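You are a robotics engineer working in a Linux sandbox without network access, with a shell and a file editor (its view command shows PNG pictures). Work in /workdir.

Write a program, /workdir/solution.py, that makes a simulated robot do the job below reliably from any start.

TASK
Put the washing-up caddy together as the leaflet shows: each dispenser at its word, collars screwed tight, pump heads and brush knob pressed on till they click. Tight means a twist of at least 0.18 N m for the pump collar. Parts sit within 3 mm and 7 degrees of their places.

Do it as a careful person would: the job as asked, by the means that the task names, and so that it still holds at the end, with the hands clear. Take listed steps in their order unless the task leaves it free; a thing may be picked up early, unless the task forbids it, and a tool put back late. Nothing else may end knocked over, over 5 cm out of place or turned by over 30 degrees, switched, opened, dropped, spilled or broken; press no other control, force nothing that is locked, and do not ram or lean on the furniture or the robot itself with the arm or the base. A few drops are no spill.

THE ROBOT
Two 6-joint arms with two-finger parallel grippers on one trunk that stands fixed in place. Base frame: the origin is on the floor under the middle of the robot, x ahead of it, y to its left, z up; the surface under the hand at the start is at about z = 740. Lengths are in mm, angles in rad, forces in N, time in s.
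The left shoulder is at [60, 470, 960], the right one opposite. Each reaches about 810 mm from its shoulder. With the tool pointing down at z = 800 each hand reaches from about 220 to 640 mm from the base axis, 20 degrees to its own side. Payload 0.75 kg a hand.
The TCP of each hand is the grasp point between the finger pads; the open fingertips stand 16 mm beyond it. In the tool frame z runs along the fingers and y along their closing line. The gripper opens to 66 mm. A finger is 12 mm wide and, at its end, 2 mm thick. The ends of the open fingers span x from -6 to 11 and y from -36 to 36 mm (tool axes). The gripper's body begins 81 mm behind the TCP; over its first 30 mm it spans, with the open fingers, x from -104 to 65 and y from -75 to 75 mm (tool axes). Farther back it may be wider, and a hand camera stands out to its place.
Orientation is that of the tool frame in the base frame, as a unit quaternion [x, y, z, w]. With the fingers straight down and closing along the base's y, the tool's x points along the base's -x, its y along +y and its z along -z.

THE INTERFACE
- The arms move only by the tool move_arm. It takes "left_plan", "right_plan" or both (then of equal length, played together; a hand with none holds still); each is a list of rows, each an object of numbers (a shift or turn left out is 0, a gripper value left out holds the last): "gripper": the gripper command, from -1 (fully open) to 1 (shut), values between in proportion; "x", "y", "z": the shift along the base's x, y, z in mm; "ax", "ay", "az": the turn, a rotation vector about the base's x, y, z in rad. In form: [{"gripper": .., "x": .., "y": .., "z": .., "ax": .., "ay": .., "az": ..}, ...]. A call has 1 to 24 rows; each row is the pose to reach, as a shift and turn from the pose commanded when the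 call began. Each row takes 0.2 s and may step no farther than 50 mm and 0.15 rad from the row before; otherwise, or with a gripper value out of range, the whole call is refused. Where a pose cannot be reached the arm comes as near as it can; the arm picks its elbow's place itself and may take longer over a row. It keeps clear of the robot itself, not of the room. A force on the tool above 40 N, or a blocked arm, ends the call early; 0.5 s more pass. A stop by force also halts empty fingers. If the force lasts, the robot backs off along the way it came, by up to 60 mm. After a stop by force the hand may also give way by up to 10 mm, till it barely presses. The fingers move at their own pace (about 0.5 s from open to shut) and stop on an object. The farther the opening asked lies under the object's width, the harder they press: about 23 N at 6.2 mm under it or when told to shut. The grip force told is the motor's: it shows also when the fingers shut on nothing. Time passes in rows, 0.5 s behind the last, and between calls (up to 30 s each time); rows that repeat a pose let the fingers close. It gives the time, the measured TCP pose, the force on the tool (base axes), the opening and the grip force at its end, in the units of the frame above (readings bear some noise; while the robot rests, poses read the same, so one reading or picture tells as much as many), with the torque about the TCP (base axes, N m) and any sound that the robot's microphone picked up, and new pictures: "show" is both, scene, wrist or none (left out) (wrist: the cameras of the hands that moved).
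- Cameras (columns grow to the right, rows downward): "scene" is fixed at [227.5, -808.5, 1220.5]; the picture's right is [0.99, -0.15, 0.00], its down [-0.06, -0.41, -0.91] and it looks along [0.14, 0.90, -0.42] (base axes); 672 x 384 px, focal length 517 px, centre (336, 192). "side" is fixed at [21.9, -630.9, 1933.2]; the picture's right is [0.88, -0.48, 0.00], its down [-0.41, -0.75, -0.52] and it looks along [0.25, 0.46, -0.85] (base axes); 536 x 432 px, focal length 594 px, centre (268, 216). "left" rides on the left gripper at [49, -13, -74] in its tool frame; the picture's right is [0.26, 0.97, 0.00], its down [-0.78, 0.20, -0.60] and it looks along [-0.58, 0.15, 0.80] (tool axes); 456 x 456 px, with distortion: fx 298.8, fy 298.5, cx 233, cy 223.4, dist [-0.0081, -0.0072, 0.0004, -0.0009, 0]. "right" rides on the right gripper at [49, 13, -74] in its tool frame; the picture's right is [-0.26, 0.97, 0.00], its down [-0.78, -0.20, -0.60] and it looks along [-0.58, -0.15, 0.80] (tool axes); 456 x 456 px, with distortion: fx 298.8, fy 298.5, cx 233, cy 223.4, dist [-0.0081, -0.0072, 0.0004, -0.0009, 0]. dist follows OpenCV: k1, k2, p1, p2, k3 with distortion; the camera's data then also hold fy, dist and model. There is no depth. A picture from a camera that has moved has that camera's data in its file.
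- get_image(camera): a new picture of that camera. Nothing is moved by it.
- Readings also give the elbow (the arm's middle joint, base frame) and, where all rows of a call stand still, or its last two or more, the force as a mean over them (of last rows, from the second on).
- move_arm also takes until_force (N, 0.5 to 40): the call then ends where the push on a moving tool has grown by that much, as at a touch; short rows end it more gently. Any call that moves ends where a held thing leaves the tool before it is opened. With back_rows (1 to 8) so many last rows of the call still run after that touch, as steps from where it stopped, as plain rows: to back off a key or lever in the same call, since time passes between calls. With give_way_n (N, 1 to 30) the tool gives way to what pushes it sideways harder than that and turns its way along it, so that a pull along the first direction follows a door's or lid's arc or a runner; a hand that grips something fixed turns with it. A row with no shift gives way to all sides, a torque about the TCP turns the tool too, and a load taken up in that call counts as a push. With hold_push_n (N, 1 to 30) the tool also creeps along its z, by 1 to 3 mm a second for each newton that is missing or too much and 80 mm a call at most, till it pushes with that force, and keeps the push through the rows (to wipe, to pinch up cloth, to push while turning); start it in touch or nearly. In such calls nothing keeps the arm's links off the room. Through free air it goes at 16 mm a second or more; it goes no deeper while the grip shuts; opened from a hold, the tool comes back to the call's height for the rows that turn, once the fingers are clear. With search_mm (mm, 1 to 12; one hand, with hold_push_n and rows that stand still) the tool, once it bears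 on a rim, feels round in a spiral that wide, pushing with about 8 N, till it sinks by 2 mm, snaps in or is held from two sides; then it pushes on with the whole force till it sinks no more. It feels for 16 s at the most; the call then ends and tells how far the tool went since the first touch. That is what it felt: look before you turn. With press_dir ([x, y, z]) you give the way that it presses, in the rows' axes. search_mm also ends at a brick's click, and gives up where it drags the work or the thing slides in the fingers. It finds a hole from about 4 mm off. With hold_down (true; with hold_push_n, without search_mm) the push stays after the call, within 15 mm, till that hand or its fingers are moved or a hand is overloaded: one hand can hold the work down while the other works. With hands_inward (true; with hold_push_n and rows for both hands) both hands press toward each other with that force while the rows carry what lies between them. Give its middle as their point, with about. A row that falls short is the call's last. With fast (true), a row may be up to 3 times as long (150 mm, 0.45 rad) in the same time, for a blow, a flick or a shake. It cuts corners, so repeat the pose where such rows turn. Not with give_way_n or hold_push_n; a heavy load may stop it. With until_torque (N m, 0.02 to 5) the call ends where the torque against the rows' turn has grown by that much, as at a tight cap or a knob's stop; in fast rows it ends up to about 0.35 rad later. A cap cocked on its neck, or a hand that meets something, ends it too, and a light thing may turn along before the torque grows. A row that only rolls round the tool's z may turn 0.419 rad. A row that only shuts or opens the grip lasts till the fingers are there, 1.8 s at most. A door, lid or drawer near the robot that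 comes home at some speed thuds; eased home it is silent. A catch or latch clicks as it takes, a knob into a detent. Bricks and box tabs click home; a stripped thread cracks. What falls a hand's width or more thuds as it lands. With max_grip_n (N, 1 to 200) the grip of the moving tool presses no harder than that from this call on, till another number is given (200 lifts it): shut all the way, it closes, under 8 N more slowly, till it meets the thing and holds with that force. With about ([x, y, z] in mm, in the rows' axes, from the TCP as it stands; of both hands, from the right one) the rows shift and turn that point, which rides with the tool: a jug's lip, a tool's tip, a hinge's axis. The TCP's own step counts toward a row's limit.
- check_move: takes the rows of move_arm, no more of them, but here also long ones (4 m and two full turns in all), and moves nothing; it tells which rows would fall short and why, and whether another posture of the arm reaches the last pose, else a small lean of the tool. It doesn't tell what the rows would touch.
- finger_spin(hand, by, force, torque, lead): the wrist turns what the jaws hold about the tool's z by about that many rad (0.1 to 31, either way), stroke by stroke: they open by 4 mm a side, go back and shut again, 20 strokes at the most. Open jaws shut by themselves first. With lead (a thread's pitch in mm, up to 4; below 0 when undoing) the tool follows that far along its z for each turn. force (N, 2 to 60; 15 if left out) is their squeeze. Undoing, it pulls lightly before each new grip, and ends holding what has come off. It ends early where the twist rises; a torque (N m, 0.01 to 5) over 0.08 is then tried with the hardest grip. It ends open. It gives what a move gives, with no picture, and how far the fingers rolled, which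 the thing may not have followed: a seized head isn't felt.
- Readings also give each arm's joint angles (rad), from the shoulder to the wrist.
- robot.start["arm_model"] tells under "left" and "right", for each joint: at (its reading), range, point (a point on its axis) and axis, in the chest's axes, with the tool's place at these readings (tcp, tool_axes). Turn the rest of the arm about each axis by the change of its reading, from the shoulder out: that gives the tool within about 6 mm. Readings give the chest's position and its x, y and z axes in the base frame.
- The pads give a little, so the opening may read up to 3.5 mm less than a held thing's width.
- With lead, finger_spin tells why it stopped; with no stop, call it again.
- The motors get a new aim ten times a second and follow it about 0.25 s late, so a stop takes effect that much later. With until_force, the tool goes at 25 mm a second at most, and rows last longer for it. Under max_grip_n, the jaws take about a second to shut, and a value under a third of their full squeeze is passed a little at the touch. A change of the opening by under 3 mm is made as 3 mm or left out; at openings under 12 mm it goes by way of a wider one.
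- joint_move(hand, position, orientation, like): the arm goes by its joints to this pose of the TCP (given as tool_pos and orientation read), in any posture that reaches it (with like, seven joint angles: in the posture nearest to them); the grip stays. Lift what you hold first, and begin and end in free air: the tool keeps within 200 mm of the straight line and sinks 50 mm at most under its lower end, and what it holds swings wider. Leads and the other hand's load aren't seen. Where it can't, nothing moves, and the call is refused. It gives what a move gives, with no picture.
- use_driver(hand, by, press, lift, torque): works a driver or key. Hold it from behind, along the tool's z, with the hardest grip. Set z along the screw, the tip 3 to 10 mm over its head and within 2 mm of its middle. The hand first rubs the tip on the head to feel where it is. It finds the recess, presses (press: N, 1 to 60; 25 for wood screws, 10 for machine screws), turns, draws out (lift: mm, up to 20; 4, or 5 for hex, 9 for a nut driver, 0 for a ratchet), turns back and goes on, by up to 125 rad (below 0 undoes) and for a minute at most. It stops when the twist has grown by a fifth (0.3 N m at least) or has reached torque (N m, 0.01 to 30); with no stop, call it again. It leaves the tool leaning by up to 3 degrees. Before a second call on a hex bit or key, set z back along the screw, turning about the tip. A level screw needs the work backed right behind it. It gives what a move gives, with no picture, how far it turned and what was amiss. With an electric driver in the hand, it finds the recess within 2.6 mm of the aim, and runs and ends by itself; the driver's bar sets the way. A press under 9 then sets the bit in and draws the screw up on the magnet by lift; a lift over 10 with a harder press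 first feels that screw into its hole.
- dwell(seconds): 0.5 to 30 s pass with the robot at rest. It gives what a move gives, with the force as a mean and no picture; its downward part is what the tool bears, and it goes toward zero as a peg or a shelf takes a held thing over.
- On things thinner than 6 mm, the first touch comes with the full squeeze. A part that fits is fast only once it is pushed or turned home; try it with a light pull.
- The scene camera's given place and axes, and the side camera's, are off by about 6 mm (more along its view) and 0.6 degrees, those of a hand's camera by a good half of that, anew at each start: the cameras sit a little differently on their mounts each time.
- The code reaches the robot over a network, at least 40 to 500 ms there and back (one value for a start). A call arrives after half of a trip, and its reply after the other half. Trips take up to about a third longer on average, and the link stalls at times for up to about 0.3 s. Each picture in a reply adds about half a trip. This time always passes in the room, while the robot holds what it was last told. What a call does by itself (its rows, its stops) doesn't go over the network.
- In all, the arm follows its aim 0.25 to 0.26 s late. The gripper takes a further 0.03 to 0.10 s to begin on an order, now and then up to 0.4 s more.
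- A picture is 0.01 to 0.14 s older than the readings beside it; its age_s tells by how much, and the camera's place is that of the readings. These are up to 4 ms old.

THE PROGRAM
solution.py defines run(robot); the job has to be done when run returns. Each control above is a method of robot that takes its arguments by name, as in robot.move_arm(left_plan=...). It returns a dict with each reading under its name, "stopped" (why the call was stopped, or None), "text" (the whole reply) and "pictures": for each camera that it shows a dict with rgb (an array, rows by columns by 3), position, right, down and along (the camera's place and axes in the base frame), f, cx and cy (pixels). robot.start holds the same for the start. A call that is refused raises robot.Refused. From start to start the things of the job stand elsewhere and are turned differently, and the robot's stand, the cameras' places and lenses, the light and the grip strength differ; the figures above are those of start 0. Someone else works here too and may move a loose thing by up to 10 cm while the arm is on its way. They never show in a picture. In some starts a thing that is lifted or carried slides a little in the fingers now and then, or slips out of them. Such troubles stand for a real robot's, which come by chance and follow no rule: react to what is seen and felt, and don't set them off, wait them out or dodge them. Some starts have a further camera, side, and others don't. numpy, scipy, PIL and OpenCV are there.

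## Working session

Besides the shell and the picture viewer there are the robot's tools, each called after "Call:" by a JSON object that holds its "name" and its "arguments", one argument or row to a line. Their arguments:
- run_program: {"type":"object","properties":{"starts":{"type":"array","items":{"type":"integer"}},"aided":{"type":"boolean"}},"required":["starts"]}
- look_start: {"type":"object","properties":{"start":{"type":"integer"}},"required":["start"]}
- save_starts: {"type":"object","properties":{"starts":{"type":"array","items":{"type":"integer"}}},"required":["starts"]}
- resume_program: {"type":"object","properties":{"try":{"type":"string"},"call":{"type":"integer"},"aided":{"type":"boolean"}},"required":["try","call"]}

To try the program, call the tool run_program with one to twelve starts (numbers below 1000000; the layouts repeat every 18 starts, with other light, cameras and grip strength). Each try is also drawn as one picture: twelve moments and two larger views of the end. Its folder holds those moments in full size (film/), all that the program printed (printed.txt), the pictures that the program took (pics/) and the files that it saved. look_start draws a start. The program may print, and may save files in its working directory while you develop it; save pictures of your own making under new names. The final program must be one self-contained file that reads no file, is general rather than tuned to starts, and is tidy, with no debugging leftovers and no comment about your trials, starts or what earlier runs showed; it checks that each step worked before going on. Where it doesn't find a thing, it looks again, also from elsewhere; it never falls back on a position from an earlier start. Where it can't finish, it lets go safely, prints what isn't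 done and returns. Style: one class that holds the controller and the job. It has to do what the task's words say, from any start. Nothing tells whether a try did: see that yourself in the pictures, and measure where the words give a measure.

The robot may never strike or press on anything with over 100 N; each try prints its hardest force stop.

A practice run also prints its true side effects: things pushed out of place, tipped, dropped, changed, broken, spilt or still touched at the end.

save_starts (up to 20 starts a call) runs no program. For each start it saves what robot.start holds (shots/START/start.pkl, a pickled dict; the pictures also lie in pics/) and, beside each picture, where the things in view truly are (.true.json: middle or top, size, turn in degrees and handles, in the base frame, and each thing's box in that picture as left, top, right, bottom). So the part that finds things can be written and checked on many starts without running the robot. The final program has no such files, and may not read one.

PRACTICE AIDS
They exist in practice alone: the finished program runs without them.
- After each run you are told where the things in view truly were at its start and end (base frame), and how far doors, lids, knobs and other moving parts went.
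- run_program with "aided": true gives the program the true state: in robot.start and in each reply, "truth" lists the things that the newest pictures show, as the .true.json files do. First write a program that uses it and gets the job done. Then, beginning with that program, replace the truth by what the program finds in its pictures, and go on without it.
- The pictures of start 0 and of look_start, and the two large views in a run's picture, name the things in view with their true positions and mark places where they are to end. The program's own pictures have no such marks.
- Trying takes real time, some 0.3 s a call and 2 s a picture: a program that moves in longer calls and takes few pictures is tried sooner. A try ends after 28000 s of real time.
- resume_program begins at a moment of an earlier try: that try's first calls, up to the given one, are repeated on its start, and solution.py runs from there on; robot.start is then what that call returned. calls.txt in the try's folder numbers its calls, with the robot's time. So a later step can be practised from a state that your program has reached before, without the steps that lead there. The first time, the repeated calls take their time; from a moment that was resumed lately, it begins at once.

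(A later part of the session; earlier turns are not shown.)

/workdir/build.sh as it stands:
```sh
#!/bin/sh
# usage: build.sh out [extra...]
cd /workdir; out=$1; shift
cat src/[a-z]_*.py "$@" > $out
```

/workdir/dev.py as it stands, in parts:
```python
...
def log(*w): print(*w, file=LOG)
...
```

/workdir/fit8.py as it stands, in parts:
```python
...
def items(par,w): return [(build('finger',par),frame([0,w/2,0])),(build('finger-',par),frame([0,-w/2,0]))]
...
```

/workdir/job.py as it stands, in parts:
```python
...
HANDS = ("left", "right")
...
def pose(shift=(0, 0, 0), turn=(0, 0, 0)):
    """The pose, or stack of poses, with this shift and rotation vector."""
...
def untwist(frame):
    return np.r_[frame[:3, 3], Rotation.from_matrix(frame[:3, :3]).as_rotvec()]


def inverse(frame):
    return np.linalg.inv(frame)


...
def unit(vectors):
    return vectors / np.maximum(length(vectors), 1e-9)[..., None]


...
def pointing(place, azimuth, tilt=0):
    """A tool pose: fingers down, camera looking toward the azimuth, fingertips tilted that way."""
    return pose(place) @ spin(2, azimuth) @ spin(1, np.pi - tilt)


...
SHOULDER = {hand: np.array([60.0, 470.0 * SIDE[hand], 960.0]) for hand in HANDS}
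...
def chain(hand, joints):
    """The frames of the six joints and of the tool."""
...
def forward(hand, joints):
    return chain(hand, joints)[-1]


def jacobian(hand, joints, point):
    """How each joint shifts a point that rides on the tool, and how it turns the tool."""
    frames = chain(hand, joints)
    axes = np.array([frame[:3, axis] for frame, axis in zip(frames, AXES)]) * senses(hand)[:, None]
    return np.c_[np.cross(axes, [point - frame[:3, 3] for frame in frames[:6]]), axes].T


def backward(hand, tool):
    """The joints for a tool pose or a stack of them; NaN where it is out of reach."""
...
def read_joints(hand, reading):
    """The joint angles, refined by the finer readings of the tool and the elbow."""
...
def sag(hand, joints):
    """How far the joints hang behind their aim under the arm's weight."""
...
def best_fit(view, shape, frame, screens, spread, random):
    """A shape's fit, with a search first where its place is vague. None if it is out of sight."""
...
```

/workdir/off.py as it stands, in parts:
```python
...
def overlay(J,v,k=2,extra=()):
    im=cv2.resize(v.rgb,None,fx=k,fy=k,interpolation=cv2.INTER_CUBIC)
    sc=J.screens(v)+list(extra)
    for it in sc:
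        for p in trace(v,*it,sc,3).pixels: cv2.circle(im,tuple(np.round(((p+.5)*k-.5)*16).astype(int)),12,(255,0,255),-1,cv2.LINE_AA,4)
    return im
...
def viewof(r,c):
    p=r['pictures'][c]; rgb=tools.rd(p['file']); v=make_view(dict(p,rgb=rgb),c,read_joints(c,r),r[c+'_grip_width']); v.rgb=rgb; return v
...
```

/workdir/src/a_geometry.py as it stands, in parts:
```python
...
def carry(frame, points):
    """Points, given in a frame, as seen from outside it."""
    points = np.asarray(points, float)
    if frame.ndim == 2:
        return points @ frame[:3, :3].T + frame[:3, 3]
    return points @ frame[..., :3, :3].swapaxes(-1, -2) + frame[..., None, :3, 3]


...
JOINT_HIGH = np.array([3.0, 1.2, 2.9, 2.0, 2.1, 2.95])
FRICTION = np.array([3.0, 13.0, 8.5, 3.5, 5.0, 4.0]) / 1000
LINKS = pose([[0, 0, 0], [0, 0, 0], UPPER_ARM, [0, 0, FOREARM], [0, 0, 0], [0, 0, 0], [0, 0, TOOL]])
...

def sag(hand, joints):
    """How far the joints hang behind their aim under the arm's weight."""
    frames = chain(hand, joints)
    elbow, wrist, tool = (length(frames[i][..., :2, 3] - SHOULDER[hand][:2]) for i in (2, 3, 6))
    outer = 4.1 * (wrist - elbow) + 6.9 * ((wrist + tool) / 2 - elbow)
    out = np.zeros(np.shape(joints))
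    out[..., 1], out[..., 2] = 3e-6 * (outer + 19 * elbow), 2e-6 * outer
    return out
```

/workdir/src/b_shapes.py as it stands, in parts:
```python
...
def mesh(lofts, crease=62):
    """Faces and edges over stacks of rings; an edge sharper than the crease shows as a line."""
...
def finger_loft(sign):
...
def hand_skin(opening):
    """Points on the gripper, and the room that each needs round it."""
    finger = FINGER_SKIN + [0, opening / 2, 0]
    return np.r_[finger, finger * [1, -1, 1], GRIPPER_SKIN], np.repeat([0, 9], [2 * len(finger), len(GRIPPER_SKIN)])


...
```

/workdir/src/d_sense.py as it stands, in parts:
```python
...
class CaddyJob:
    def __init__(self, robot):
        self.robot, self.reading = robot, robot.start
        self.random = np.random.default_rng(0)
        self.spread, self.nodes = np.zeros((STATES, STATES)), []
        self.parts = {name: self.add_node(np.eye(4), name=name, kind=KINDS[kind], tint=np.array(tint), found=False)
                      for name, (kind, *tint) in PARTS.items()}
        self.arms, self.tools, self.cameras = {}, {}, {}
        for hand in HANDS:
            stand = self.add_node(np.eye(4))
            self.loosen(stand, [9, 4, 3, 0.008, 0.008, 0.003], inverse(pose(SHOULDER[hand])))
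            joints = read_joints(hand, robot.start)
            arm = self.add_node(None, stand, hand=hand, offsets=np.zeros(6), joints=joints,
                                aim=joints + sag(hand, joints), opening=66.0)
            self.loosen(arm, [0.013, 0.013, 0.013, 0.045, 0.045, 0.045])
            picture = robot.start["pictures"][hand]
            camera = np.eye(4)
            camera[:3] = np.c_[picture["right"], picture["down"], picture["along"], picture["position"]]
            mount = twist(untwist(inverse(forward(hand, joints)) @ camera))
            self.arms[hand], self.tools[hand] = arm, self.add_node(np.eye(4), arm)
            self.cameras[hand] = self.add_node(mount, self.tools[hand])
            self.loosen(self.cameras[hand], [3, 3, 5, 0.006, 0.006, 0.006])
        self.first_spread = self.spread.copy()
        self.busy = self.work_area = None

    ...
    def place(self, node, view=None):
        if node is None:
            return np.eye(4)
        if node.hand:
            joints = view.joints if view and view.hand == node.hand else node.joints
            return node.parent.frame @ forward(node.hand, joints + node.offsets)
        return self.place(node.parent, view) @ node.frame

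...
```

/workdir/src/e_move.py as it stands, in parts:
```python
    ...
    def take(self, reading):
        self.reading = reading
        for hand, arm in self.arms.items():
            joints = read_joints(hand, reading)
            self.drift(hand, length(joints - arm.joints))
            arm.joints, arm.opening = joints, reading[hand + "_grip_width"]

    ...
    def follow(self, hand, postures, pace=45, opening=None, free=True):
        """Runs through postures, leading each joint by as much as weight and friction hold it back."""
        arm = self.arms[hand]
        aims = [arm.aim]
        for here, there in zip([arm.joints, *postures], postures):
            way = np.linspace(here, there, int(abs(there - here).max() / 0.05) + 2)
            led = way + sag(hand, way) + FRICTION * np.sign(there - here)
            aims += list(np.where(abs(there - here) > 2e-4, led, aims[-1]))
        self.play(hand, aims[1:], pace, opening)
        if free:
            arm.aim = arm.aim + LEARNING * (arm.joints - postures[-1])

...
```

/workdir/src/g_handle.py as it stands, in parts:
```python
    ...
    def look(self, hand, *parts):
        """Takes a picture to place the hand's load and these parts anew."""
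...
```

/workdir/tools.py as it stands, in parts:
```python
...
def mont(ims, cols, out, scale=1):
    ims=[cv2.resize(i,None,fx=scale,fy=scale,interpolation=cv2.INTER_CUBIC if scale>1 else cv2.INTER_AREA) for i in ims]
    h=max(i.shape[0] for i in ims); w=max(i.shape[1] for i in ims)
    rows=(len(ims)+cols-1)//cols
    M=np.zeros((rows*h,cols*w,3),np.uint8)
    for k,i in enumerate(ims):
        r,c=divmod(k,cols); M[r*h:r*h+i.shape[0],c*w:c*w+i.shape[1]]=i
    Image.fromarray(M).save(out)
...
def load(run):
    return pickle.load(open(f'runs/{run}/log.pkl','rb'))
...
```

View /workdir/runs/012_start0/film.png

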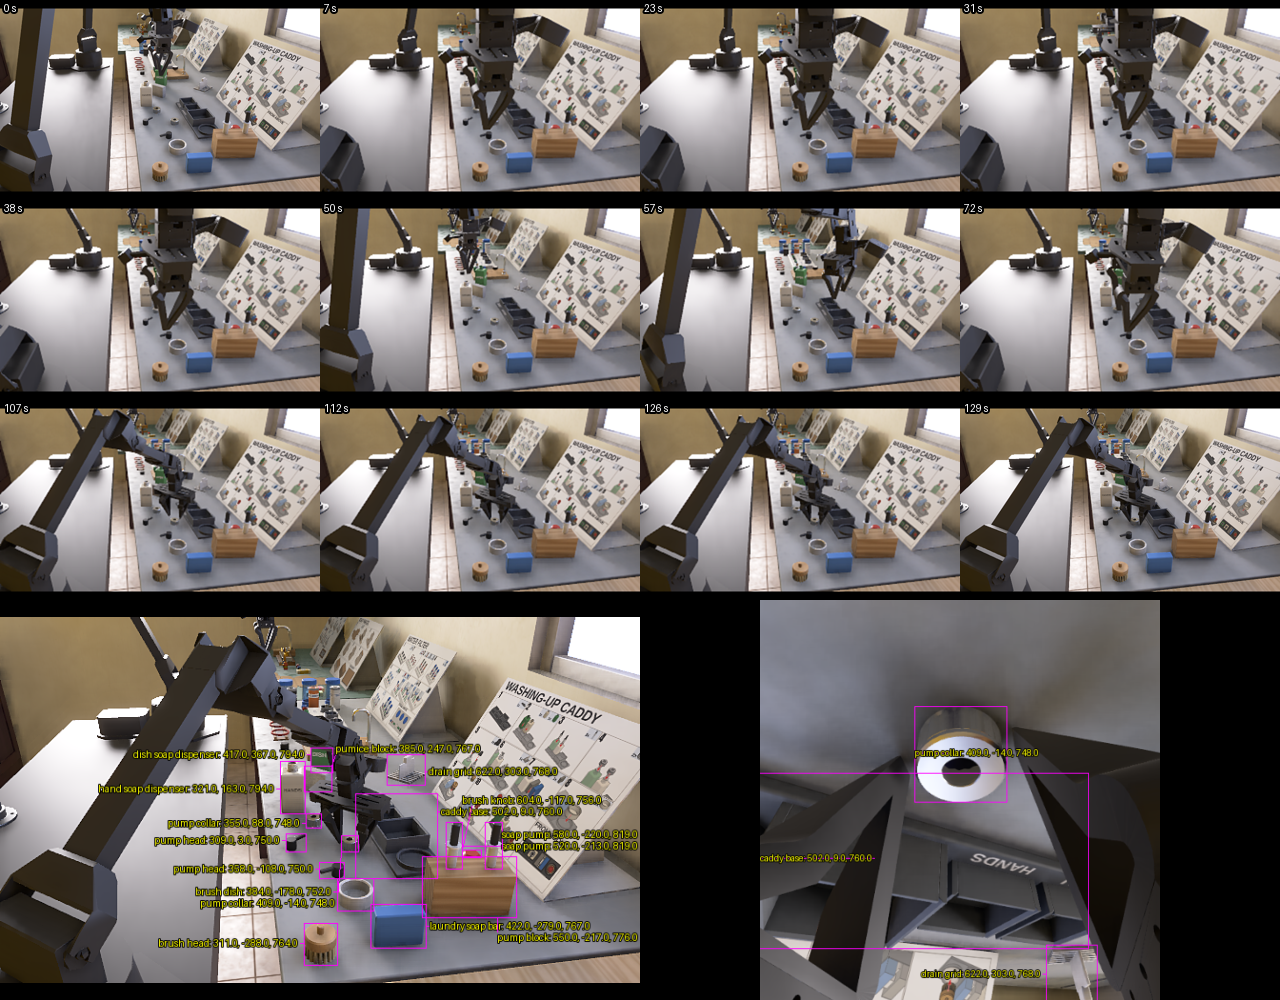

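```bash
cd /workdir && export OMP_NUM_THREADS=1 OPENBLAS_NUM_THREADS=1 && cat > t8.py <<'E'
from off import *
L=pickle.load(open(f'runs/{sys.argv[1]}/log.pkl','rb'))
np.set_printoptions(precision=1)
def meas(r,h): return forward(h,read_joints(h,r))
C={h:meas(L[0],h) for h in HANDS}
for i,r in enumerate(L[1:int(sys.argv[3])],1):
    for h in HANDS:
        rows=r['call'][1].get(h+'_plan')
        if not rows: continue
        w=rows[-1]; R=pose([0,0,0],[w['ax'],w['ay'],w['az']]); N=R@C[h]; N[:3,3]=C[h][:3,3]+[w['x'],w['y'],w['z']]; C[h]=N
        if r['call'][1].get('show') or h!=sys.argv[2]: continue
        M=meas(r,h); e=np.r_[(M-N)[:3,3],1000*untwist(M@inverse(N))[3:]]; eb=1000*untwist(inverse(N)@M)[3:]
        o=f'{i} {len(rows)} meas-cum {e} body {eb}'
        if 'aim' in r: A=forward(h,r['aim']); o+=f' aim-cum {np.r_[(A-N)[:3,3],1000*untwist(A@inverse(N))[3:]]}'
        print(o, r[h+'_force'])
E
python t8.py 012_start0 right 52; python t8.py 010_start0 right 40
```

```text
1 4 meas-cum [ 0.2 -0.6  1.5  1.9 -3.9 -0.2] body [-1.8 -3.9  0.2] aim-cum [ -0.6  -0.8 -10.7 -20.5  15.5   0. ] [-6.2, -8.2, -3.8]
2 12 meas-cum [ 1.4  1.9  5.1 13.4  8.8  2. ] body [-13.5   8.8  -1.5] aim-cum [  0.6  -0.1 -11.7 -25.1  16.7   0. ] [5.5, 0.8, 2.4]
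19 14 meas-cum [-1.  -3.   1.7  3.8 19.9 -0.5] body [-16.9  11.2  -0.1] aim-cum [-1.9  2.  -0.7 -4.1 28.3  0.7] [-8.0, -10.3, -1.5]
21 10 meas-cum [  0.3   1.7  -7.6 -16.2  45.5  -2.6] body [-47.8   5.4   4.2] aim-cum [ -1.6  -2.3 -13.6 -41.    1.4   0.1] [9.5, 8.5, 0.2]
23 16 meas-cum [  0.8  -0.2  -8.7 -20.3  11.1   6.3] body [20.2 10.6 -7.3] aim-cum [ -2.8  -2.1 -13.3  63.2   9.8  -5.7] [0.6, 1.6, -4.7]
25 7 meas-cum [-2.8 -0.3  1.3 -0.4  4.9 -2. ] body [-0.6  4.8  2.2] aim-cum [ -4.4  -7.5 -11.1 -44.5  10.9   8. ] [-5.6, -4.6, -0.9]
27 9 meas-cum [ -0.6   1.3  -5.9 -13.9  10.    9.5] body [ 16.8  -1.4 -10. ] aim-cum [ -2.4  -1.  -13.   13.1  26.6  -3.1] [9.7, 7.0, 0.7]
29 8 meas-cum [ 0.6  1.7  1.4  1.1  5.1 -3. ] body [-1.2  5.   3.1] aim-cum [ -2.6  -2.6 -12.3 -32.9  -1.    4.7] [6.8, 5.7, 1.9]
31 15 meas-cum [ -1.1  -3.    2.2 -22.8  -3.2   5.2] body [ -6.4 -22.3  -4.8] aim-cum [-3.9  0.5 -4.5 19.9  2.4  2.2] [-5.5, -6.7, -1.5]
33 4 meas-cum [  1.5  -0.8  -7.4 -43.9  10.9  -3.5] body [  5.4 -44.9   3.5] aim-cum [ -1.9  -3.   -7.3 -39.5   6.5   5.3] [0.4, -0.5, -4.5]
34 15 meas-cum [ 1.7  0.2  5.4 17.8  5.  -5.2] body [-18.    5.    4.4] aim-cum [ -1.2  -1.   -7.5 -11.9 -48.6   3.3] [5.7, 0.9, 3.2]
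35 20 meas-cum [-0.9 -0.2  5.4 13.7 13.3  8.6] body [-20.2  -0.1  -5.9] aim-cum [-4.   0.3  1.8  9.4 21.9 -0.7] [1.0, 1.4, 3.3]
37 3 meas-cum [-3.  -5.3  0.9 -3.3 15.9  7.8] body [-9.7 13.9 -5.9] aim-cum [ -6.4  -6.  -13.8 -15.   32.7   9.3] [-6.8, -8.2, 4.0]
39 4 meas-cum [ -7.6  -7.1 -17.5 -19.5  31.3   0.4] body [-7.5 36.1  2. ] aim-cum [ -7.5  -8.1 -18.2 -22.5  35.1   4.8] [-1.0, 1.1, -4.5]
40 3 meas-cum [ -3.1  -6.9 -15.3 -13.1  29.7  -4.5] body [-10.4  30.2   7.2] aim-cum [ -7.9  -9.4 -22.1 -27.6  40.1  -0.5] [9.8, 11.9, -5.0]
41 3 meas-cum [ -3.6  -9.2 -18.5 -18.6  30.9   3.1] body [-8.3 35.3 -0.4] aim-cum [ -7.5 -10.6 -25.1 -29.9  38.6   4.5] [1.5, 0.6, -5.3]
42 3 meas-cum [ -4.2  -8.  -16.  -17.   36.   -7.9] body [-11.3  37.4  11. ] aim-cum [ -7.1 -10.  -24.7 -28.8  42.9  -0. ] [0.6, 0.3, -5.2]
43 3 meas-cum [ -6.1  -5.4 -14.6 -17.3  29.8   9.1] body [-9.9 33.6 -6.4] aim-cum [ -7.2  -9.9 -22.8 -32.4  43.5   0.8] [8.9, 11.9, -4.7]
44 3 meas-cum [-4.6 -2.9 -2.4  2.3 17.8  5.6] body [-14.7  11.4  -2.7] aim-cum [ -8.5 -10.4 -25.  -30.3  44.1   7.7] [-6.7, -8.6, 0.9]
45 5 meas-cum [-1.2  0.1  6.2 12.2  8.4 10.2] body [-16.2  -2.3  -7.5] aim-cum [ -7.6 -10.5 -23.9 -32.3  41.1   0.2] [-1.5, -1.5, 8.3]
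46 3 meas-cum [-1.8 -3.7  4.7  5.5 11.9 20.2] body [-15.7   5.  -17.6] aim-cum [ -7.8 -10.2 -21.1 -24.7  40.9   8.5] [-8.2, -9.9, 9.0]
47 3 meas-cum [-1.4  1.1 12.4 11.4  0.4 34.4] body [-14.6  -6.7 -32.5] aim-cum [ -8.1  -9.9 -17.8 -28.8  37.2  21.1] [-4.7, -6.4, 13.8]
48 3 meas-cum [-4.5 -0.8 10.8  9.8 11.1 31.2] body [-20.1   2.1 -28. ] aim-cum [ -8.1  -9.4 -14.8 -24.9  34.4  25.3] [-13.0, -17.4, 17.6]
49 3 meas-cum [-2.2  2.7 18.5 18.3  2.3 35.5] body [-21.  -10.1 -32.5] aim-cum [ -8.2  -9.1 -11.7 -25.1  36.4  25.7] [-5.7, -7.7, 24.0]
50 3 meas-cum [-3.7 -0.3 16.8 10.9 -1.3 43. ] body [-14.5  -7.4 -41.3] aim-cum [ -8.1  -8.4  -8.8 -21.3  31.4  30.4] [-15.5, -20.8, 24.7]
51 3 meas-cum [-5.  -1.3 19.9  2.6  6.1 53.4] body [-15.5   4.1 -51.4] aim-cum [ -8.1  -7.7  -5.7 -19.9  28.4  34.4] [-1.1, -1.6, 2.9]
1 11 meas-cum [ 1.3  0.3  5.  15.4  0.7 -1.5] body [-15.4   0.6   1.7] [6.3, -0.4, 2.7]
17 12 meas-cum [-2.9 -2.9  0.6  4.1 21.4  0.1] body [-18.2  12.   -0.6] [-7.4, -7.3, -0.7]
19 10 meas-cum [ -1.2   1.   -4.8 -12.9  49.1  -1.8] body [-50.7   1.3   2.8] [8.3, 8.1, 0.0]
21 16 meas-cum [ 1.8  0.  -5.3 -9.3  9.5  4.2] body [ 9.3  9.1 -4.9] [1.8, 1.8, -3.0]
23 7 meas-cum [-4.2 -2.3  2.1 -0.1  9.2 -2.6] body [-1.7  9.   2.8] [-7.3, -5.7, -1.3]
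25 9 meas-cum [ -0.8   2.   -4.8 -11.7   7.3  13. ] body [ 13.3  -2.2 -13.4] [8.2, 5.8, 0.3]
27 8 meas-cum [ 2.   1.3  1.8  5.9  2.5 -3.9] body [-6.   2.5  3.9] [6.7, 4.0, 0.5]
29 15 meas-cum [ -2.6  -2.7   2.7 -26.4   1.1  -0.5] body [ -2.2 -26.3   0.8] [-4.0, -5.5, -1.5]
31 15 meas-cum [ 1.2  0.2  5.1 18.6  0.2 -0.9] body [-18.6   0.1  -0.1] [6.4, 0.1, 2.3]
```

```bash
cd /workdir && export OMP_NUM_THREADS=1 OPENBLAS_NUM_THREADS=1 && cat > t8.py <<'E'
from off import *
L=pickle.load(open(f'runs/{sys.argv[1]}/log.pkl','rb'))
np.set_printoptions(precision=0)
def meas(r,h): return forward(h,read_joints(h,r))
h=sys.argv[2]
q=read_joints(h,L[0]); C=forward(h,q+sag(h,q))
for i,r in enumerate(L[1:int(sys.argv[3])],1):
        rows=r['call'][1].get(h+'_plan')
        if not rows: continue
        P=C
        w=rows[-1]; R=pose([0,0,0],[w['ax'],w['ay'],w['az']]); N=R@C; N[:3,3]=C[:3,3]+[w['x'],w['y'],w['z']]; C=N
        qn=read_joints(h,r); qc=backward(h,C)
        print(i,len(rows),'dir',np.sign(np.round((qn-q)*500)).astype(int),'q-(cum-sag)',1000*(qn-qc+sag(h,qn)),'sag',1000*sag(h,qn)[1:3],'moved' ,1000*(qn-q) if r['call'][1].get('show') else '', np.round(qn*57.3) if not r['call'][1].get('show') else '')
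        q=qn
E
python t8.py 012_start0 right 46; python t8.py 012_start0 left 46
```

```text
1 4 dir [ 0  1 -1 -1  1  0] q-(cum-sag) [-0. -1. -3. -2.  1. -0.] sag [19.  7.] moved  [53. 21. 67. -0. 93. 53.]
2 12 dir [-1 -1  1  1 -1 -1] q-(cum-sag) [-18.   8. -47.  34.  47. -21.] sag [9. 3.] moved  [ -2. -25. 117.   2.  87.  -2.]
19 14 dir [ 1  1 -1 -1  1  1] q-(cum-sag) [-15.   2.   4.  36.  16. -17.] sag [24.  7.] moved  [51. 41. 52. -0. 89.  5.]
20 1 dir [0 0 0 0 0 0] q-(cum-sag) [-16.   2.   3.  37.  16. -17.] sag [24.  7.] moved [-0.  0. -1.  1. -0. -0.] 
21 10 dir [-1 -1  1  1 -1 -1] q-(cum-sag) [-16.  63. -72.  43.  91. -20.] sag [20.  6.] moved  [ 42.  25.  76.   3.  81. -61.]
22 1 dir [0 0 0 0 0 0] q-(cum-sag) [-16.  63. -72.  43.  90. -20.] sag [20.  6.] moved [-0. -1.  1. -0. -0. -0.] 
23 16 dir [ 1 -1 -1 -1  1  1] q-(cum-sag) [-0. 20. -3. -4.  5. -8.] sag [19.  6.] moved  [58. 20. 74. -3. 91. 57.]
24 1 dir [0 0 0 1 0 0] q-(cum-sag) [-1. 20. -3. -3.  5. -7.] sag [19.  6.] moved [-1. -1. -0.  1. -0.  1.] 
25 7 dir [-1  1 -1  1 -1 -1] q-(cum-sag) [-2. -5. 11. 14.  3. -1.] sag [21.  7.] moved  [37. 30. 67.  2. 83. 26.]
26 1 dir [ 0  0  0  1 -1  0] q-(cum-sag) [-2. -5. 11. 16.  1. -1.] sag [21.  7.] moved [-0.  0.  0.  2. -2. -0.] 
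27 9 dir [-1 -1  1 -1 -1  1] q-(cum-sag) [ 11.  14.  -2. -16.   6.   3.] sag [19.  6.] moved  [36. 21. 81. -2. 79. 76.]
28 1 dir [0 0 0 0 0 0] q-(cum-sag) [ 11.  14.  -2. -17.   6.   3.] sag [19.  6.] moved [ 0. -0.  1. -1.  0.  0.] 
29 8 dir [-1 -1  1  1 -1 -1] q-(cum-sag) [ -3.  -3. -19.  11.  19.  -1.] sag [11.  6.] moved  [ 36.  -6. 107.   2.  79.  35.]
30 1 dir [0 0 0 0 0 0] q-(cum-sag) [ -3.  -3. -18.  11.  18.  -1.] sag [11.  6.] moved [-0. -0.  1. -0. -1. -0.] 
31 15 dir [ 1  1 -1 -1  1  1] q-(cum-sag) [ 17.  12. -28. -43.  56.  20.] sag [18.  6.] moved  [ 48.  18.  84.  -2.  81. 146.]
32 1 dir [ 0  0 -1  0  0  1] q-(cum-sag) [ 17.  13. -29. -44.  57.  21.] sag [18.  6.] moved [ 0.  0. -1. -0.  1.  1.] 
33 4 dir [ 0  0 -1  1  1 -1] q-(cum-sag) [ 18.  54. -55. -46.  68.  20.] sag [18.  7.] moved  [ 48.  18.  72.  -2.  94. 146.]
34 15 dir [-1 -1  1  1 -1 -1] q-(cum-sag) [-28.   5. -46.  37.  45. -24.] sag [9. 4.] moved  [ -1. -22. 116.   2.  89.  -1.]
35 20 dir [ 1  1 -1 -1 -1  1] q-(cum-sag) [-13. -17.  31.  47.  -5. -44.] sag [24.  6.] moved  [52. 49. 65.  0. 58.  7.]
36 1 dir [ 0  0  1 -1  0  1] q-(cum-sag) [-13. -17.  34.  45.  -5. -40.] sag [24.  6.] moved [ 0.  0.  3. -2. -0.  4.] 
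37 3 dir [ 0  1 -1  1 -1  1] q-(cum-sag) [-12. -20.  54.  39. -10. -41.] sag [25.  6.] moved  [52. 52. 65.  0. 54.  8.]
38 1 dir [ 0  1 -1  0  0  0] q-(cum-sag) [-12. -18.  52.  39. -10. -41.] sag [25.  6.] moved [ 0.  2. -2.  0.  0.  0.] 
39 4 dir [-1  0 -1  1  1 -1] q-(cum-sag) [ -8.  13.  54.  39. -19. -29.] sag [25.  6.] moved  [52. 52. 64.  0. 54.  8.]
40 3 dir [ 0 -1  1 -1 -1 -1] q-(cum-sag) [-15.  16.  40.  43. -15. -33.] sag [25.  6.] moved  [52. 52. 65.  0. 54.  7.]
41 3 dir [ 0 -1 -1  1  1  1] q-(cum-sag) [-17.  16.  50.  42. -20. -41.] sag [25.  6.] moved  [52. 52. 64.  1. 54.  8.]
42 3 dir [ 1 -1 -1 -1  1  0] q-(cum-sag) [-15.  15.  42.  45. -10. -30.] sag [25.  6.] moved  [52. 51. 63.  0. 55.  8.]
43 3 dir [ 0 -1  1  1 -1 -1] q-(cum-sag) [ -9.  14.  39.  42. -10. -41.] sag [25.  6.] moved  [52. 51. 65.  1. 53.  7.]
44 3 dir [ 0  0 -1 -1  1  1] q-(cum-sag) [ -9. -12.  51.  43. -18. -37.] sag [25.  6.] moved  [52. 51. 64.  0. 54.  8.]
45 5 dir [-1  1  1  1 -1 -1] q-(cum-sag) [-10. -21.  40.  45. -11. -46.] sag [25.  6.] moved  [52. 52. 65.  1. 52.  7.]
3 9 dir [ 1  1 -1  1 -1 -1] q-(cum-sag) [-15.  -3.  13.  30.  12. -13.] sag [20.  6.] moved  [43. 24. 79.  2. 78. -4.]
4 1 dir [0 0 0 0 0 0] q-(cum-sag) [-15.  -3.  13.  30.  12. -13.] sag [20.  6.] moved [ 0.  0. -0.  0. -0.  0.] 
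5 10 dir [-1 -1  1  1 -1 -1] q-(cum-sag) [-18.  46. -54.  41.  76. -26.] sag [16.  6.] moved  [ 32.  13.  94.   2.  74. -72.]
6 1 dir [ 0  0  0  0  0 -1] q-(cum-sag) [-18.  45. -53.  41.  76. -28.] sag [16.  6.] moved [-0. -1.  1.  0.  1. -2.] 
7 16 dir [ 1 -1  1 -1  1  1] q-(cum-sag) [  0.   7. -10.  -4.   7.  -3.] sag [14.  6.] moved  [50.  4. 96. -2. 84. 50.]
8 1 dir [0 0 0 0 0 0] q-(cum-sag) [  1.   6. -10.  -4.   7.  -3.] sag [14.  6.] moved [ 0. -0. -0.  0.  0.  0.] 
9 7 dir [-1  1 -1  1 -1 -1] q-(cum-sag) [ -6. -11.  20.  16.   0.  -9.] sag [18.  6.] moved  [27. 19. 85.  2. 76. 15.]
10 1 dir [ 0  0  0  0 -1  0] q-(cum-sag) [ -6. -11.  20.  16.  -1.  -9.] sag [18.  6.] moved [-0. -0.  0.  1. -2. -0.] 
11 9 dir [-1 -1  1 -1 -1  1] q-(cum-sag) [ 12.   7.   0. -16.   5.   6.] sag [16.  6.] moved  [24. 11. 94. -2. 75. 65.]
12 1 dir [0 0 0 0 0 0] q-(cum-sag) [ 12.   7.   1. -16.   4.   6.] sag [16.  6.] moved [-0. -0.  0. -0. -0. -0.] 
13 8 dir [-1 -1  1  1  1 -1] q-(cum-sag) [ -7.  -4. -18.  14.  15.  -7.] sag [10.  6.] moved  [ 18. -14. 116.   2.  79.  18.]
14 1 dir [-1  0  0  1  0  0] q-(cum-sag) [ -8.  -4. -18.  16.  15.  -8.] sag [10.  6.] moved [-1. -0.  1.  2. -0. -1.] 
15 15 dir [ 1  1 -1 -1 -1  1] q-(cum-sag) [ 22.  10. -26. -44.  58.  30.] sag [15.  6.] moved  [ 38.   6. 101.  -2.  76. 136.]
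16 1 dir [0 0 0 0 0 0] q-(cum-sag) [ 22.  10. -26. -45.  58.  30.] sag [15.  6.] moved [ 0.  0. -1. -0.  0.  1.] 
17 4 dir [ 1 -1 -1  1  1 -1] q-(cum-sag) [ 25.  42. -35. -44.  57.  34.] sag [15.  6.] moved  [ 38.   5.  90.  -2.  89. 136.]
18 15 dir [-1 -1  1  1 -1 -1] q-(cum-sag) [-19.  -0. -32.  30.  29. -14.] sag [9. 4.] moved  [ -2. -22. 117.   2.  88.  -1.]
```

```bash
cd /workdir && export OMP_NUM_THREADS=1 OPENBLAS_NUM_THREADS=1 && cat > t10.py <<'E'
from off import *
np.set_printoptions(precision=1)
rows=[];nr=0
files=sorted(glob.glob('runs/01[012]_start*/log.pkl'))
S=[]
for f in files:
    L=pickle.load(open(f,'rb'))
    for h in HANDS:
        q=read_joints(h,L[0]); C=forward(h,q); d=np.zeros(6); qcp=q; S.append((f,h,q,L[0][h+'_tool_pos'],L[0][h+'_orientation']))
        for r in L[1:45]:
            R_=r['call'][1].get(h+'_plan')
            if not R_: continue
            P=C; seq=[]
            for w in R_[-4:]:
                R=pose([0,0,0],[w['ax'],w['ay'],w['az']]); N=R@P; N[:3,3]=P[:3,3]+[w['x'],w['y'],w['z']]
            C=N; qn=read_joints(h,r); qc=backward(h,C)
            if r['call'][1].get('show'): continue
            mv=qn-q; q=qn
            Ji=np.linalg.inv(jacobian(h,qc,C[:3,3])); B=Ji@np.block([[np.eye(3),np.zeros((3,3))],[np.zeros((3,3)),C[:3,:3]]])
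            fr=chain(h,qn); rad=unit(fr[3][:2,3]-SHOULDER[h][:2])
            el,wr,tl=((fr[i][:2,3]-SHOULDER[h][:2])@rad for i in (2,3,6))
            rows.append((nr,B,qn-qc,np.sign(mv),abs(mv)>0.04,el,wr,tl,fr,h,qn))
        nr+=1
def design(row):
    k,B,y,s,ok,el,wr,tl,fr,h,qn=row
    A=np.zeros((6,nr*6+6+9)); A[:,6*k:6*k+6]=B; o=6*nr
    A[:,o:o+6]=-np.diag(s); o+=6
    A[1,o:o+3]=-np.array([el,wr-el,1000])/1000; A[2,o+3:o+5]=-np.array([wr-el,1000])/1000; A[4,o+5]=-1; A[4,o+6]=-(tl-wr)/1000
    Jm=jacobian(h,qn,fr[6][:3,3]-60*fr[6][:3,0])-jacobian(h,qn,fr[6][:3,3]); A[3:5,o+7]=-Jm[2,3:5]/1000
    return A[ok],y[ok],np.arange(6)[ok]
D=[design(r) for r in rows]; A,y,j=(np.concatenate(x) for x in zip(*D))
Rg=np.zeros((6*nr,A.shape[1])); Rg[:,:6*nr]=np.diag(np.tile([1e-5]*3+[1e-2]*3,nr))
x=np.linalg.lstsq(np.r_[A,Rg],np.r_[y,np.zeros(6*nr)],rcond=None)[0]
res=y-A@x
print('friction',1000*x[6*nr:6*nr+6]); print('sag',1000*x[6*nr+6:])
print('rms',[round(1000*res[j==i].std(),1) for i in range(6)])
X=x[:6*nr].reshape(-1,6)*[1,1,1,1000,1000,1000]
for s,v in list(zip(S,X))[:10]: print(s[0][5:16],s[1],v,'read',s[3],1000*untwist(inverse(pointing([0,0,0]  ,0))@forward(s[1],s[2]))[3:])
print(X.mean(0),X.std(0))
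E
python t10.py
```

```text
friction [ 2.7 13.2  7.9  1.6  2.   4.9]
sag [-63.8  26.8 -14.8  96.5 -30.5  -6.2 -41.3   7.2   0. ]
rms [np.float64(2.4), np.float64(2.7), np.float64(3.5), np.float64(2.3), np.float64(2.8), np.float64(3.1)]
010_start0/ left [  0.3  -0.6   5.8  12.2 -16.4  -0.5] read [373.0, 187.1, 1021.4] [-10.8  12.7   2.8]
010_start0/ right [  0.2   0.3   6.8 -17.6 -13.1  -0.2] read [336.3, -104.0, 993.9] [12.  10.8 -5.7]
011_start1/ left [  1.    0.4   4.6   3.4 -18.2   0.9] read [397.5, 345.0, 1066.2] [-6.7 12.8  1.9]
011_start1/ right [ -0.7  -1.4   7.4 -17.7 -13.4   0. ] read [284.7, -46.3, 1068.1] [15.   7.5 -5.2]
011_start10 left [  0.8   0.5   5.8   9.  -17.8   1.1] read [421.1, 279.2, 1023.8] [-8.1 14.7  2.7]
011_start10 right [  0.2   0.3   4.5   7.8 -13.8   0.3] read [372.9, -653.5, 1029.8] [-12.2  23.6   1.4]
011_start11 left [  0.6  -0.8   6.6  15.9 -15.5   2.1] read [332.7, 116.6, 1019.0] [-9.7  7.5  4.8]
011_start11 right [ -0.    1.4   7.  -13.5 -16.9  -0.3] read [384.5, -160.3, 980.9] [12.2 10.1 -6.1]
011_start14 left [  0.    0.2   3.9  11.9 -11.2  -0.5] read [337.5, 246.3, 1047.7] [-10.1  12.5   2.7]
011_start14 right [ -0.   -1.4   7.2 -17.9 -13.7   1.8] read [283.0, -54.9, 1059.2] [14.   9.  -5.8]
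[  0.3  -0.    6.   -0.6 -13.9   0.4] [ 0.5  0.7  1.1 14.6  2.4  1. ]
```

```bash
cd /workdir && export OMP_NUM_THREADS=1 OPENBLAS_NUM_THREADS=1 && python - <<'E'
s=open('t10.py').read()
s=s.replace("A[1,o:o+3]=-np.array([el,wr-el,1000])/1000; A[2,o+3:o+5]=-np.array([wr-el,1000])/1000; A[4,o+5]=-1; A[4,o+6]=-(tl-wr)/1000",
"A[1,o:o+3]=np.array([el,wr-el,0])/1000; A[2,o+3:o+5]=np.array([wr-el,0])/1000; A[4,o+5]=float(sys.argv[1])")
s=s.replace("[:10]","[:0]")
open('t10.py','w').write(s)
E
python t10.py 1; python t10.py 0
```

```text
friction [ 2.7 13.2  7.9  1.5  2.3  4.8]
sag [65.7 23.9  0.   9.6  0.   4.9  0.   7.   0. ]
rms [np.float64(2.4), np.float64(2.7), np.float64(3.5), np.float64(2.3), np.float64(2.8), np.float64(3.1)]
[  0.3  -0.    6.3  -0.6 -13.8   0.4] [ 0.5  0.7  1.1 14.6  2.4  1.1]
friction [ 2.6 13.2  7.8  1.5  2.4  4.7]
sag [67.5 24.5  0.  24.4  0.   0.   0.  11.6  0. ]
rms [np.float64(2.4), np.float64(2.7), np.float64(3.6), np.float64(2.3), np.float64(2.8), np.float64(3.1)]
[  0.4  -0.    7.8  -0.6 -14.    0.3] [ 0.5  0.7  1.1 14.6  2.5  1.1]
```

```bash
cd /workdir && export OMP_NUM_THREADS=1 OPENBLAS_NUM_THREADS=1 && python - <<'E'
s=open('src/a_geometry.py').read()
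a=s.index("def sag(")
s=s[:a]+'''def sag(hand, joints):
    """How far the joints sink from their aim under the arm's weight."""
    frames = chain(hand, joints)
    ahead = frames[0][..., :2, 0]
    elbow, wrist = (((frames[i][..., :2, 3] - SHOULDER[hand][:2]) * ahead).sum(-1) for i in (2, 3))
    out = np.zeros(np.shape(joints))
    out[..., 1], out[..., 2], out[..., 4] = 4.2e-5 * elbow + 2.4e-5 * wrist, 1e-5 * (wrist - elbow), 0.005
    return out


'''
s=s.replace("[3.0, 13.0, 8.5, 3.5, 5.0, 4.0]","[2.7, 13.0, 8.0, 1.7, 2.3, 4.5]")
open('src/a_geometry.py','w').write(s)
for f in ('src/d_sense.py','src/e_move.py'):
    s=open(f).read(); s=s.replace("joints + sag(","joints - sag(").replace("way + sag(","way - sag("); open(f,'w').write(s)
E
grep -n "sag(" src/*.py; cat >> off.py <<'E'
import pickle, zlib
def load_state(J, blob):
    nodes, rest, n = pickle.loads(zlib.decompress(blob))
    for node, d in zip(J.nodes, nodes):
        vars(node).update(d); node.parent = J.nodes[d['parent']] if d['parent'] is not None else None
    vars(J).update(rest)
class Loud(CaddyJob):
    def note(self,*w): print(*w)
def runlog(run):
    L=tools.load(run); F=sorted(f for f in glob.glob(f'runs/{run}/pics/*.png'))
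    R={r['n']:r for r in L}
    for r in L[1:]:
        for c,p in r['pictures'].items():
            f=f'runs/{run}/pics/{r["n"]:03d}_{c}.png'
            p['file']=f
    return R
def state(run,n,R=None,cls=Loud):
    R=R or runlog(run); s=int(run.split('start')[1])
    first=next(L for L in (pickle.load(open(p,'rb'))[0] for p in sorted(glob.glob(f'runs/*_start{s}/log.pkl'),reverse=True)) if L['clock']<0.5)
    J=cls(Record(start=first))
    f=[p for d in('st','ck') for p in glob.glob(f'runs/{run}/{d}/{n}.pkl')][0]
    load_state(J,open(f,'rb').read()); J.reading=R[n]
    c=[c for c in R[n]['pictures']]
    return J,(viewof(R[n],c[0]) if c else None)
def redo(J,v,*names):
    J.snap=lambda h:v
    J.look(v.hand,*[J.parts[n] for n in names])
E
ls runs/012_start0/pics | tail -8; cat > t11.py <<'E'
from off import *
run='012_start0'; R=runlog(run); ims=[]
for n in (36,38):
    J,v=state(run,n,R); redo(J,v,'second collar'); ims.append(overlay(J,v,1.5))
    print('cam',untwist(J.cameras['right'].frame),np.sqrt(np.diag(J.spread)[J.cameras['right'].slot]))
for n in (46,48,50):
    J.take(R[n]); T=J.place(J.tools['right']); p,_=hand_skin(45); P=carry(T,p); print(n,T[:3,3],P[:,2].min(), inverse(J.place(J.parts['second collar']))@T[:,3], R[n]['right_tool_pos'])
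tools.mont(ims,2,'v/a.png')
E
python t11.py
```

```text
src/a_geometry.py:168:def sag(hand, joints):
src/d_sense.py:38:                                aim=joints - sag(hand, joints), opening=66.0)
src/e_move.py:21:        arm.aim = arm.joints - sag(hand, arm.joints) if self.reading["stopped"] else aims[-1]
src/e_move.py:44:            led = way - sag(hand, way) + FRICTION * np.sign(there - here)
src/e_move.py:115:        self.play(hand, [arm.joints - sag(hand, arm.joints)], 25)
038_right.json
038_right.png
041_right.json
041_right.png
047_right.json
047_right.png
049_right.json
049_right.png
  see second collar [np.float64(0.12), np.float64(0.14), np.float64(0.3)] 114 [  2.47 -27.17  -0.05   0.12  -0.05  -0.01]
cam [ 48.03  11.09 -71.55  -0.45  -0.57   1.74] [0.12 0.12 0.13 0.   0.   0.  ]
  see second collar [np.float64(0.1), np.float64(0.13), np.float64(0.13)] 132 [ 0.59 -0.14 -0.09 -0.01  0.02  0.01]
cam [ 48.07  11.23 -71.64  -0.45  -0.57   1.74] [0.11 0.11 0.11 0.   0.   0.  ]
46 [409.52 -14.76 764.77] 747.4154871171834 [ 1.    1.63 24.67  1.  ] [413.2, -13.5, 760.1]
48 [409.69 -14.84 764.48] 747.2582235454189 [ 1.17  1.54 24.38  1.  ] [413.3, -13.6, 759.8]
50 [409.64 -14.59 764.39] 747.1563618151829 [ 1.12  1.79 24.29  1.  ] [413.3, -13.4, 759.7]
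```

```bash
cd /workdir && export OMP_NUM_THREADS=1 OPENBLAS_NUM_THREADS=1 && python - <<'E'
s=open('off.py').read()
s=s.replace("""    for r in L[1:]:
        for c,p in r['pictures'].items():
            f=f'runs/{run}/pics/{r["n"]:03d}_{c}.png'
            p['file']=f
""","""    P=[(c,p) for r in L[1:] for c,p in r['pictures'].items()]
    for (c,p),f in zip(P,F[len(F)-len(P):]):
        assert f.endswith(c+'.png'),(f,c); p['file']=f
""")
open('off.py','w').write(s)
E
python t11.py && tail -20 runs/012_start0/calls.txt | tr '\n' ';'
```

```text
  see second collar [np.float64(0.52), np.float64(0.54), np.float64(0.55)] 109 [ 2.06  1.25  2.02 -0.04 -0.1   0.02]
cam [ 48.07  11.23 -71.64  -0.45  -0.57   1.74] [0.11 0.11 0.11 0.   0.   0.  ]
  see second collar [np.float64(0.54), np.float64(0.48), np.float64(0.48)] 133 [ 0.35 -0.09  1.34  0.01 -0.18 -0.02]
cam [ 48.11  11.33 -71.72  -0.45  -0.57   1.74] [0.11 0.1  0.1  0.   0.   0.  ]
46 [409.04 -15.2  763.89] 746.5002894480243 [ 0.65  1.55 23.67  1.  ] [413.2, -13.5, 760.1]
48 [409.21 -15.27 763.62] 746.4189690492292 [ 0.83  1.48 23.4   1.  ] [413.3, -13.6, 759.8]
50 [409.18 -15.01 763.54] 746.2754774719918 [ 0.79  1.74 23.33  1.  ] [413.3, -13.4, 759.7]
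32 66.2 s move_arm;33 67.9 s move_arm;34 71.8 s move_arm;35 106.5 s move_arm;36 107.5 s move_arm;37 109.3 s move_arm;38 110.2 s move_arm;39 112.2 s move_arm;40 113.5 s move_arm;41 114.9 s move_arm;42 116.3 s move_arm;43 117.7 s move_arm;44 119.0 s move_arm;45 120.8 s move_arm;46 122.1 s move_arm;47 123.5 s move_arm;48 124.8 s move_arm;49 126.2 s move_arm;50 127.6 s move_arm;51 129.2 s move_arm;
```

View /workdir/v/a.png

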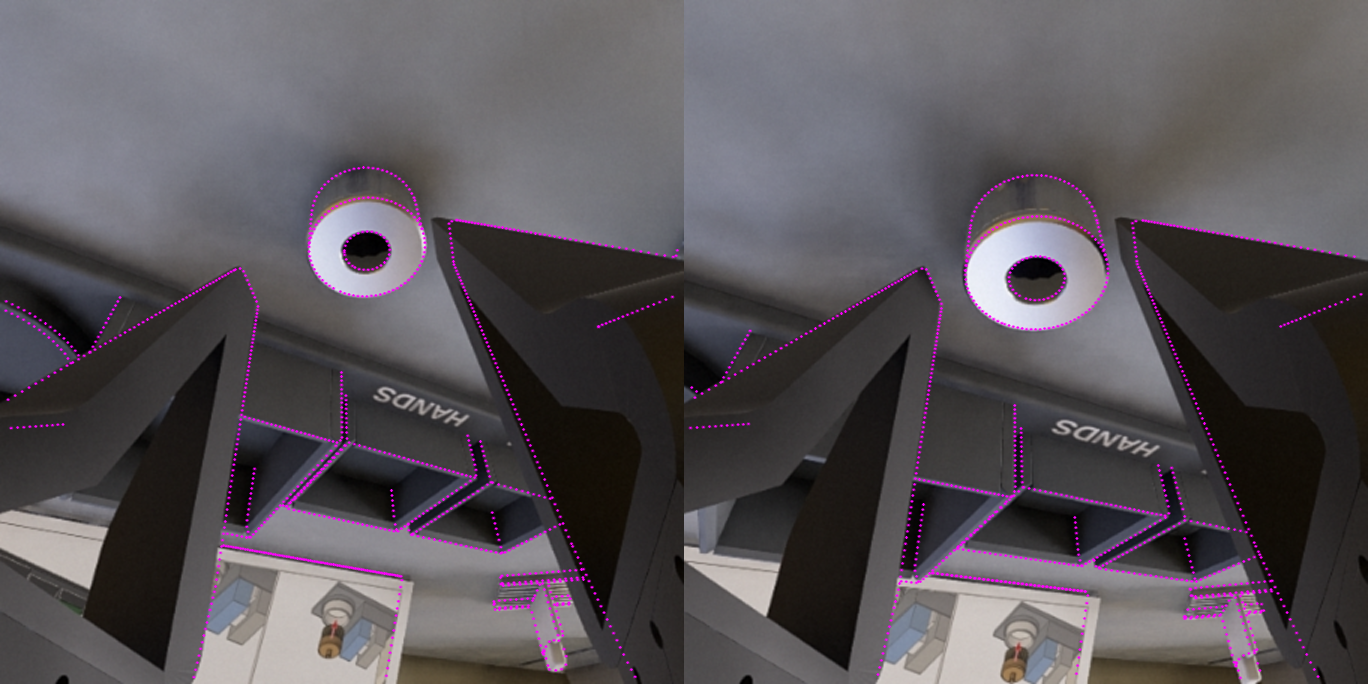

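```bash
cd /workdir && export OMP_NUM_THREADS=1 OPENBLAS_NUM_THREADS=1 && cat > t12.py <<'E'
from off import *
run='012_start0'; R=runlog(run); ims=[]
J,v=state(run,38,R)
for n in (20,26,36,38):
    v=viewof(R[n],'right'); cam=J.cameras['right'].frame
    for sign in (1,-1):
        sh=mesh([finger_loft(sign)+[0,sign*v.opening/2,0]],180)
        f=best_fit(v,sh,inverse(cam),[],np.diag(np.array([2,3,3,1e-4,1e-4,1e-4])**2),J.random)
        print(n,v.opening,sign,f.motion[:3],round(f.quality,2),f.count)
    ims.append(overlay(J,v,2)[200:700,100:912])
tools.mont([ims[0],ims[3]],1,'v/a.png')
print(R[36]['text'][:900])
E
python t12.py
```

```text
20 65.9 1 [ 0.62  0.05 -1.53] 0.8 85
20 65.9 -1 [ 0.28  0.44 -0.55] 0.69 89
26 65.9 1 [ 0.72 -0.03 -1.52] 0.78 85
26 65.9 -1 [0.04 0.17 0.01] 0.74 89
36 45.0 1 [ 0.59 -0.84 -1.07] 0.72 116
36 45.0 -1 [-0.9  -1.21  2.73] 0.73 109
38 45.0 1 [-0.06 -3.06  3.1 ] 0.72 119
38 45.0 -1 [-0.84 -1.17  2.66] 0.78 107
clock: 107.5
left_tool_pos: [290.8, 469.8, 1036.2]
left_orientation: [-0.004, 1.0, -0.018, -0.022]
left_force: [0.7, -0.5, 0.3]
left_mean force: [0.96, 0.23, 0.02]
left_wrist_torque: [-0.01, 0.0, 0.03]
left_grip_width: 65.9
left_grip_force: 0.0
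left_joint angles: [-0.03, -0.391, 0.0, 2.044, 0.035, 1.534, -0.024]
left_elbow: [0.9, 468.1, 1260.2]
right_tool_pos: [407.4, -23.5, 789.0]
right_orientation: [-0.379, 0.923, 0.034, 0.06]
right_force: [0.4, 0.4, 2.6]
right_mean force: [0.58, 0.72, 2.6]
right_wrist_torque: [-0.02, 0.11, 0.0]
right_grip_width: 45.0
right_grip_force: 0.1
right_joint angles: [0.909, 0.855, 0.0, 1.143, 0.0, 1.005, 0.129]
right_elbow: [223.1, -260.0, 1111.9]
right joints allow a turn about the tool's z of: [2.793, -3.142]
chest position: [0.1, -0.0, 959.9]
chest axes: [[1.0, 0.0, 0.0], [0.0, 1.0, 0.0], [0.0, 0.0, 1.0]]
```

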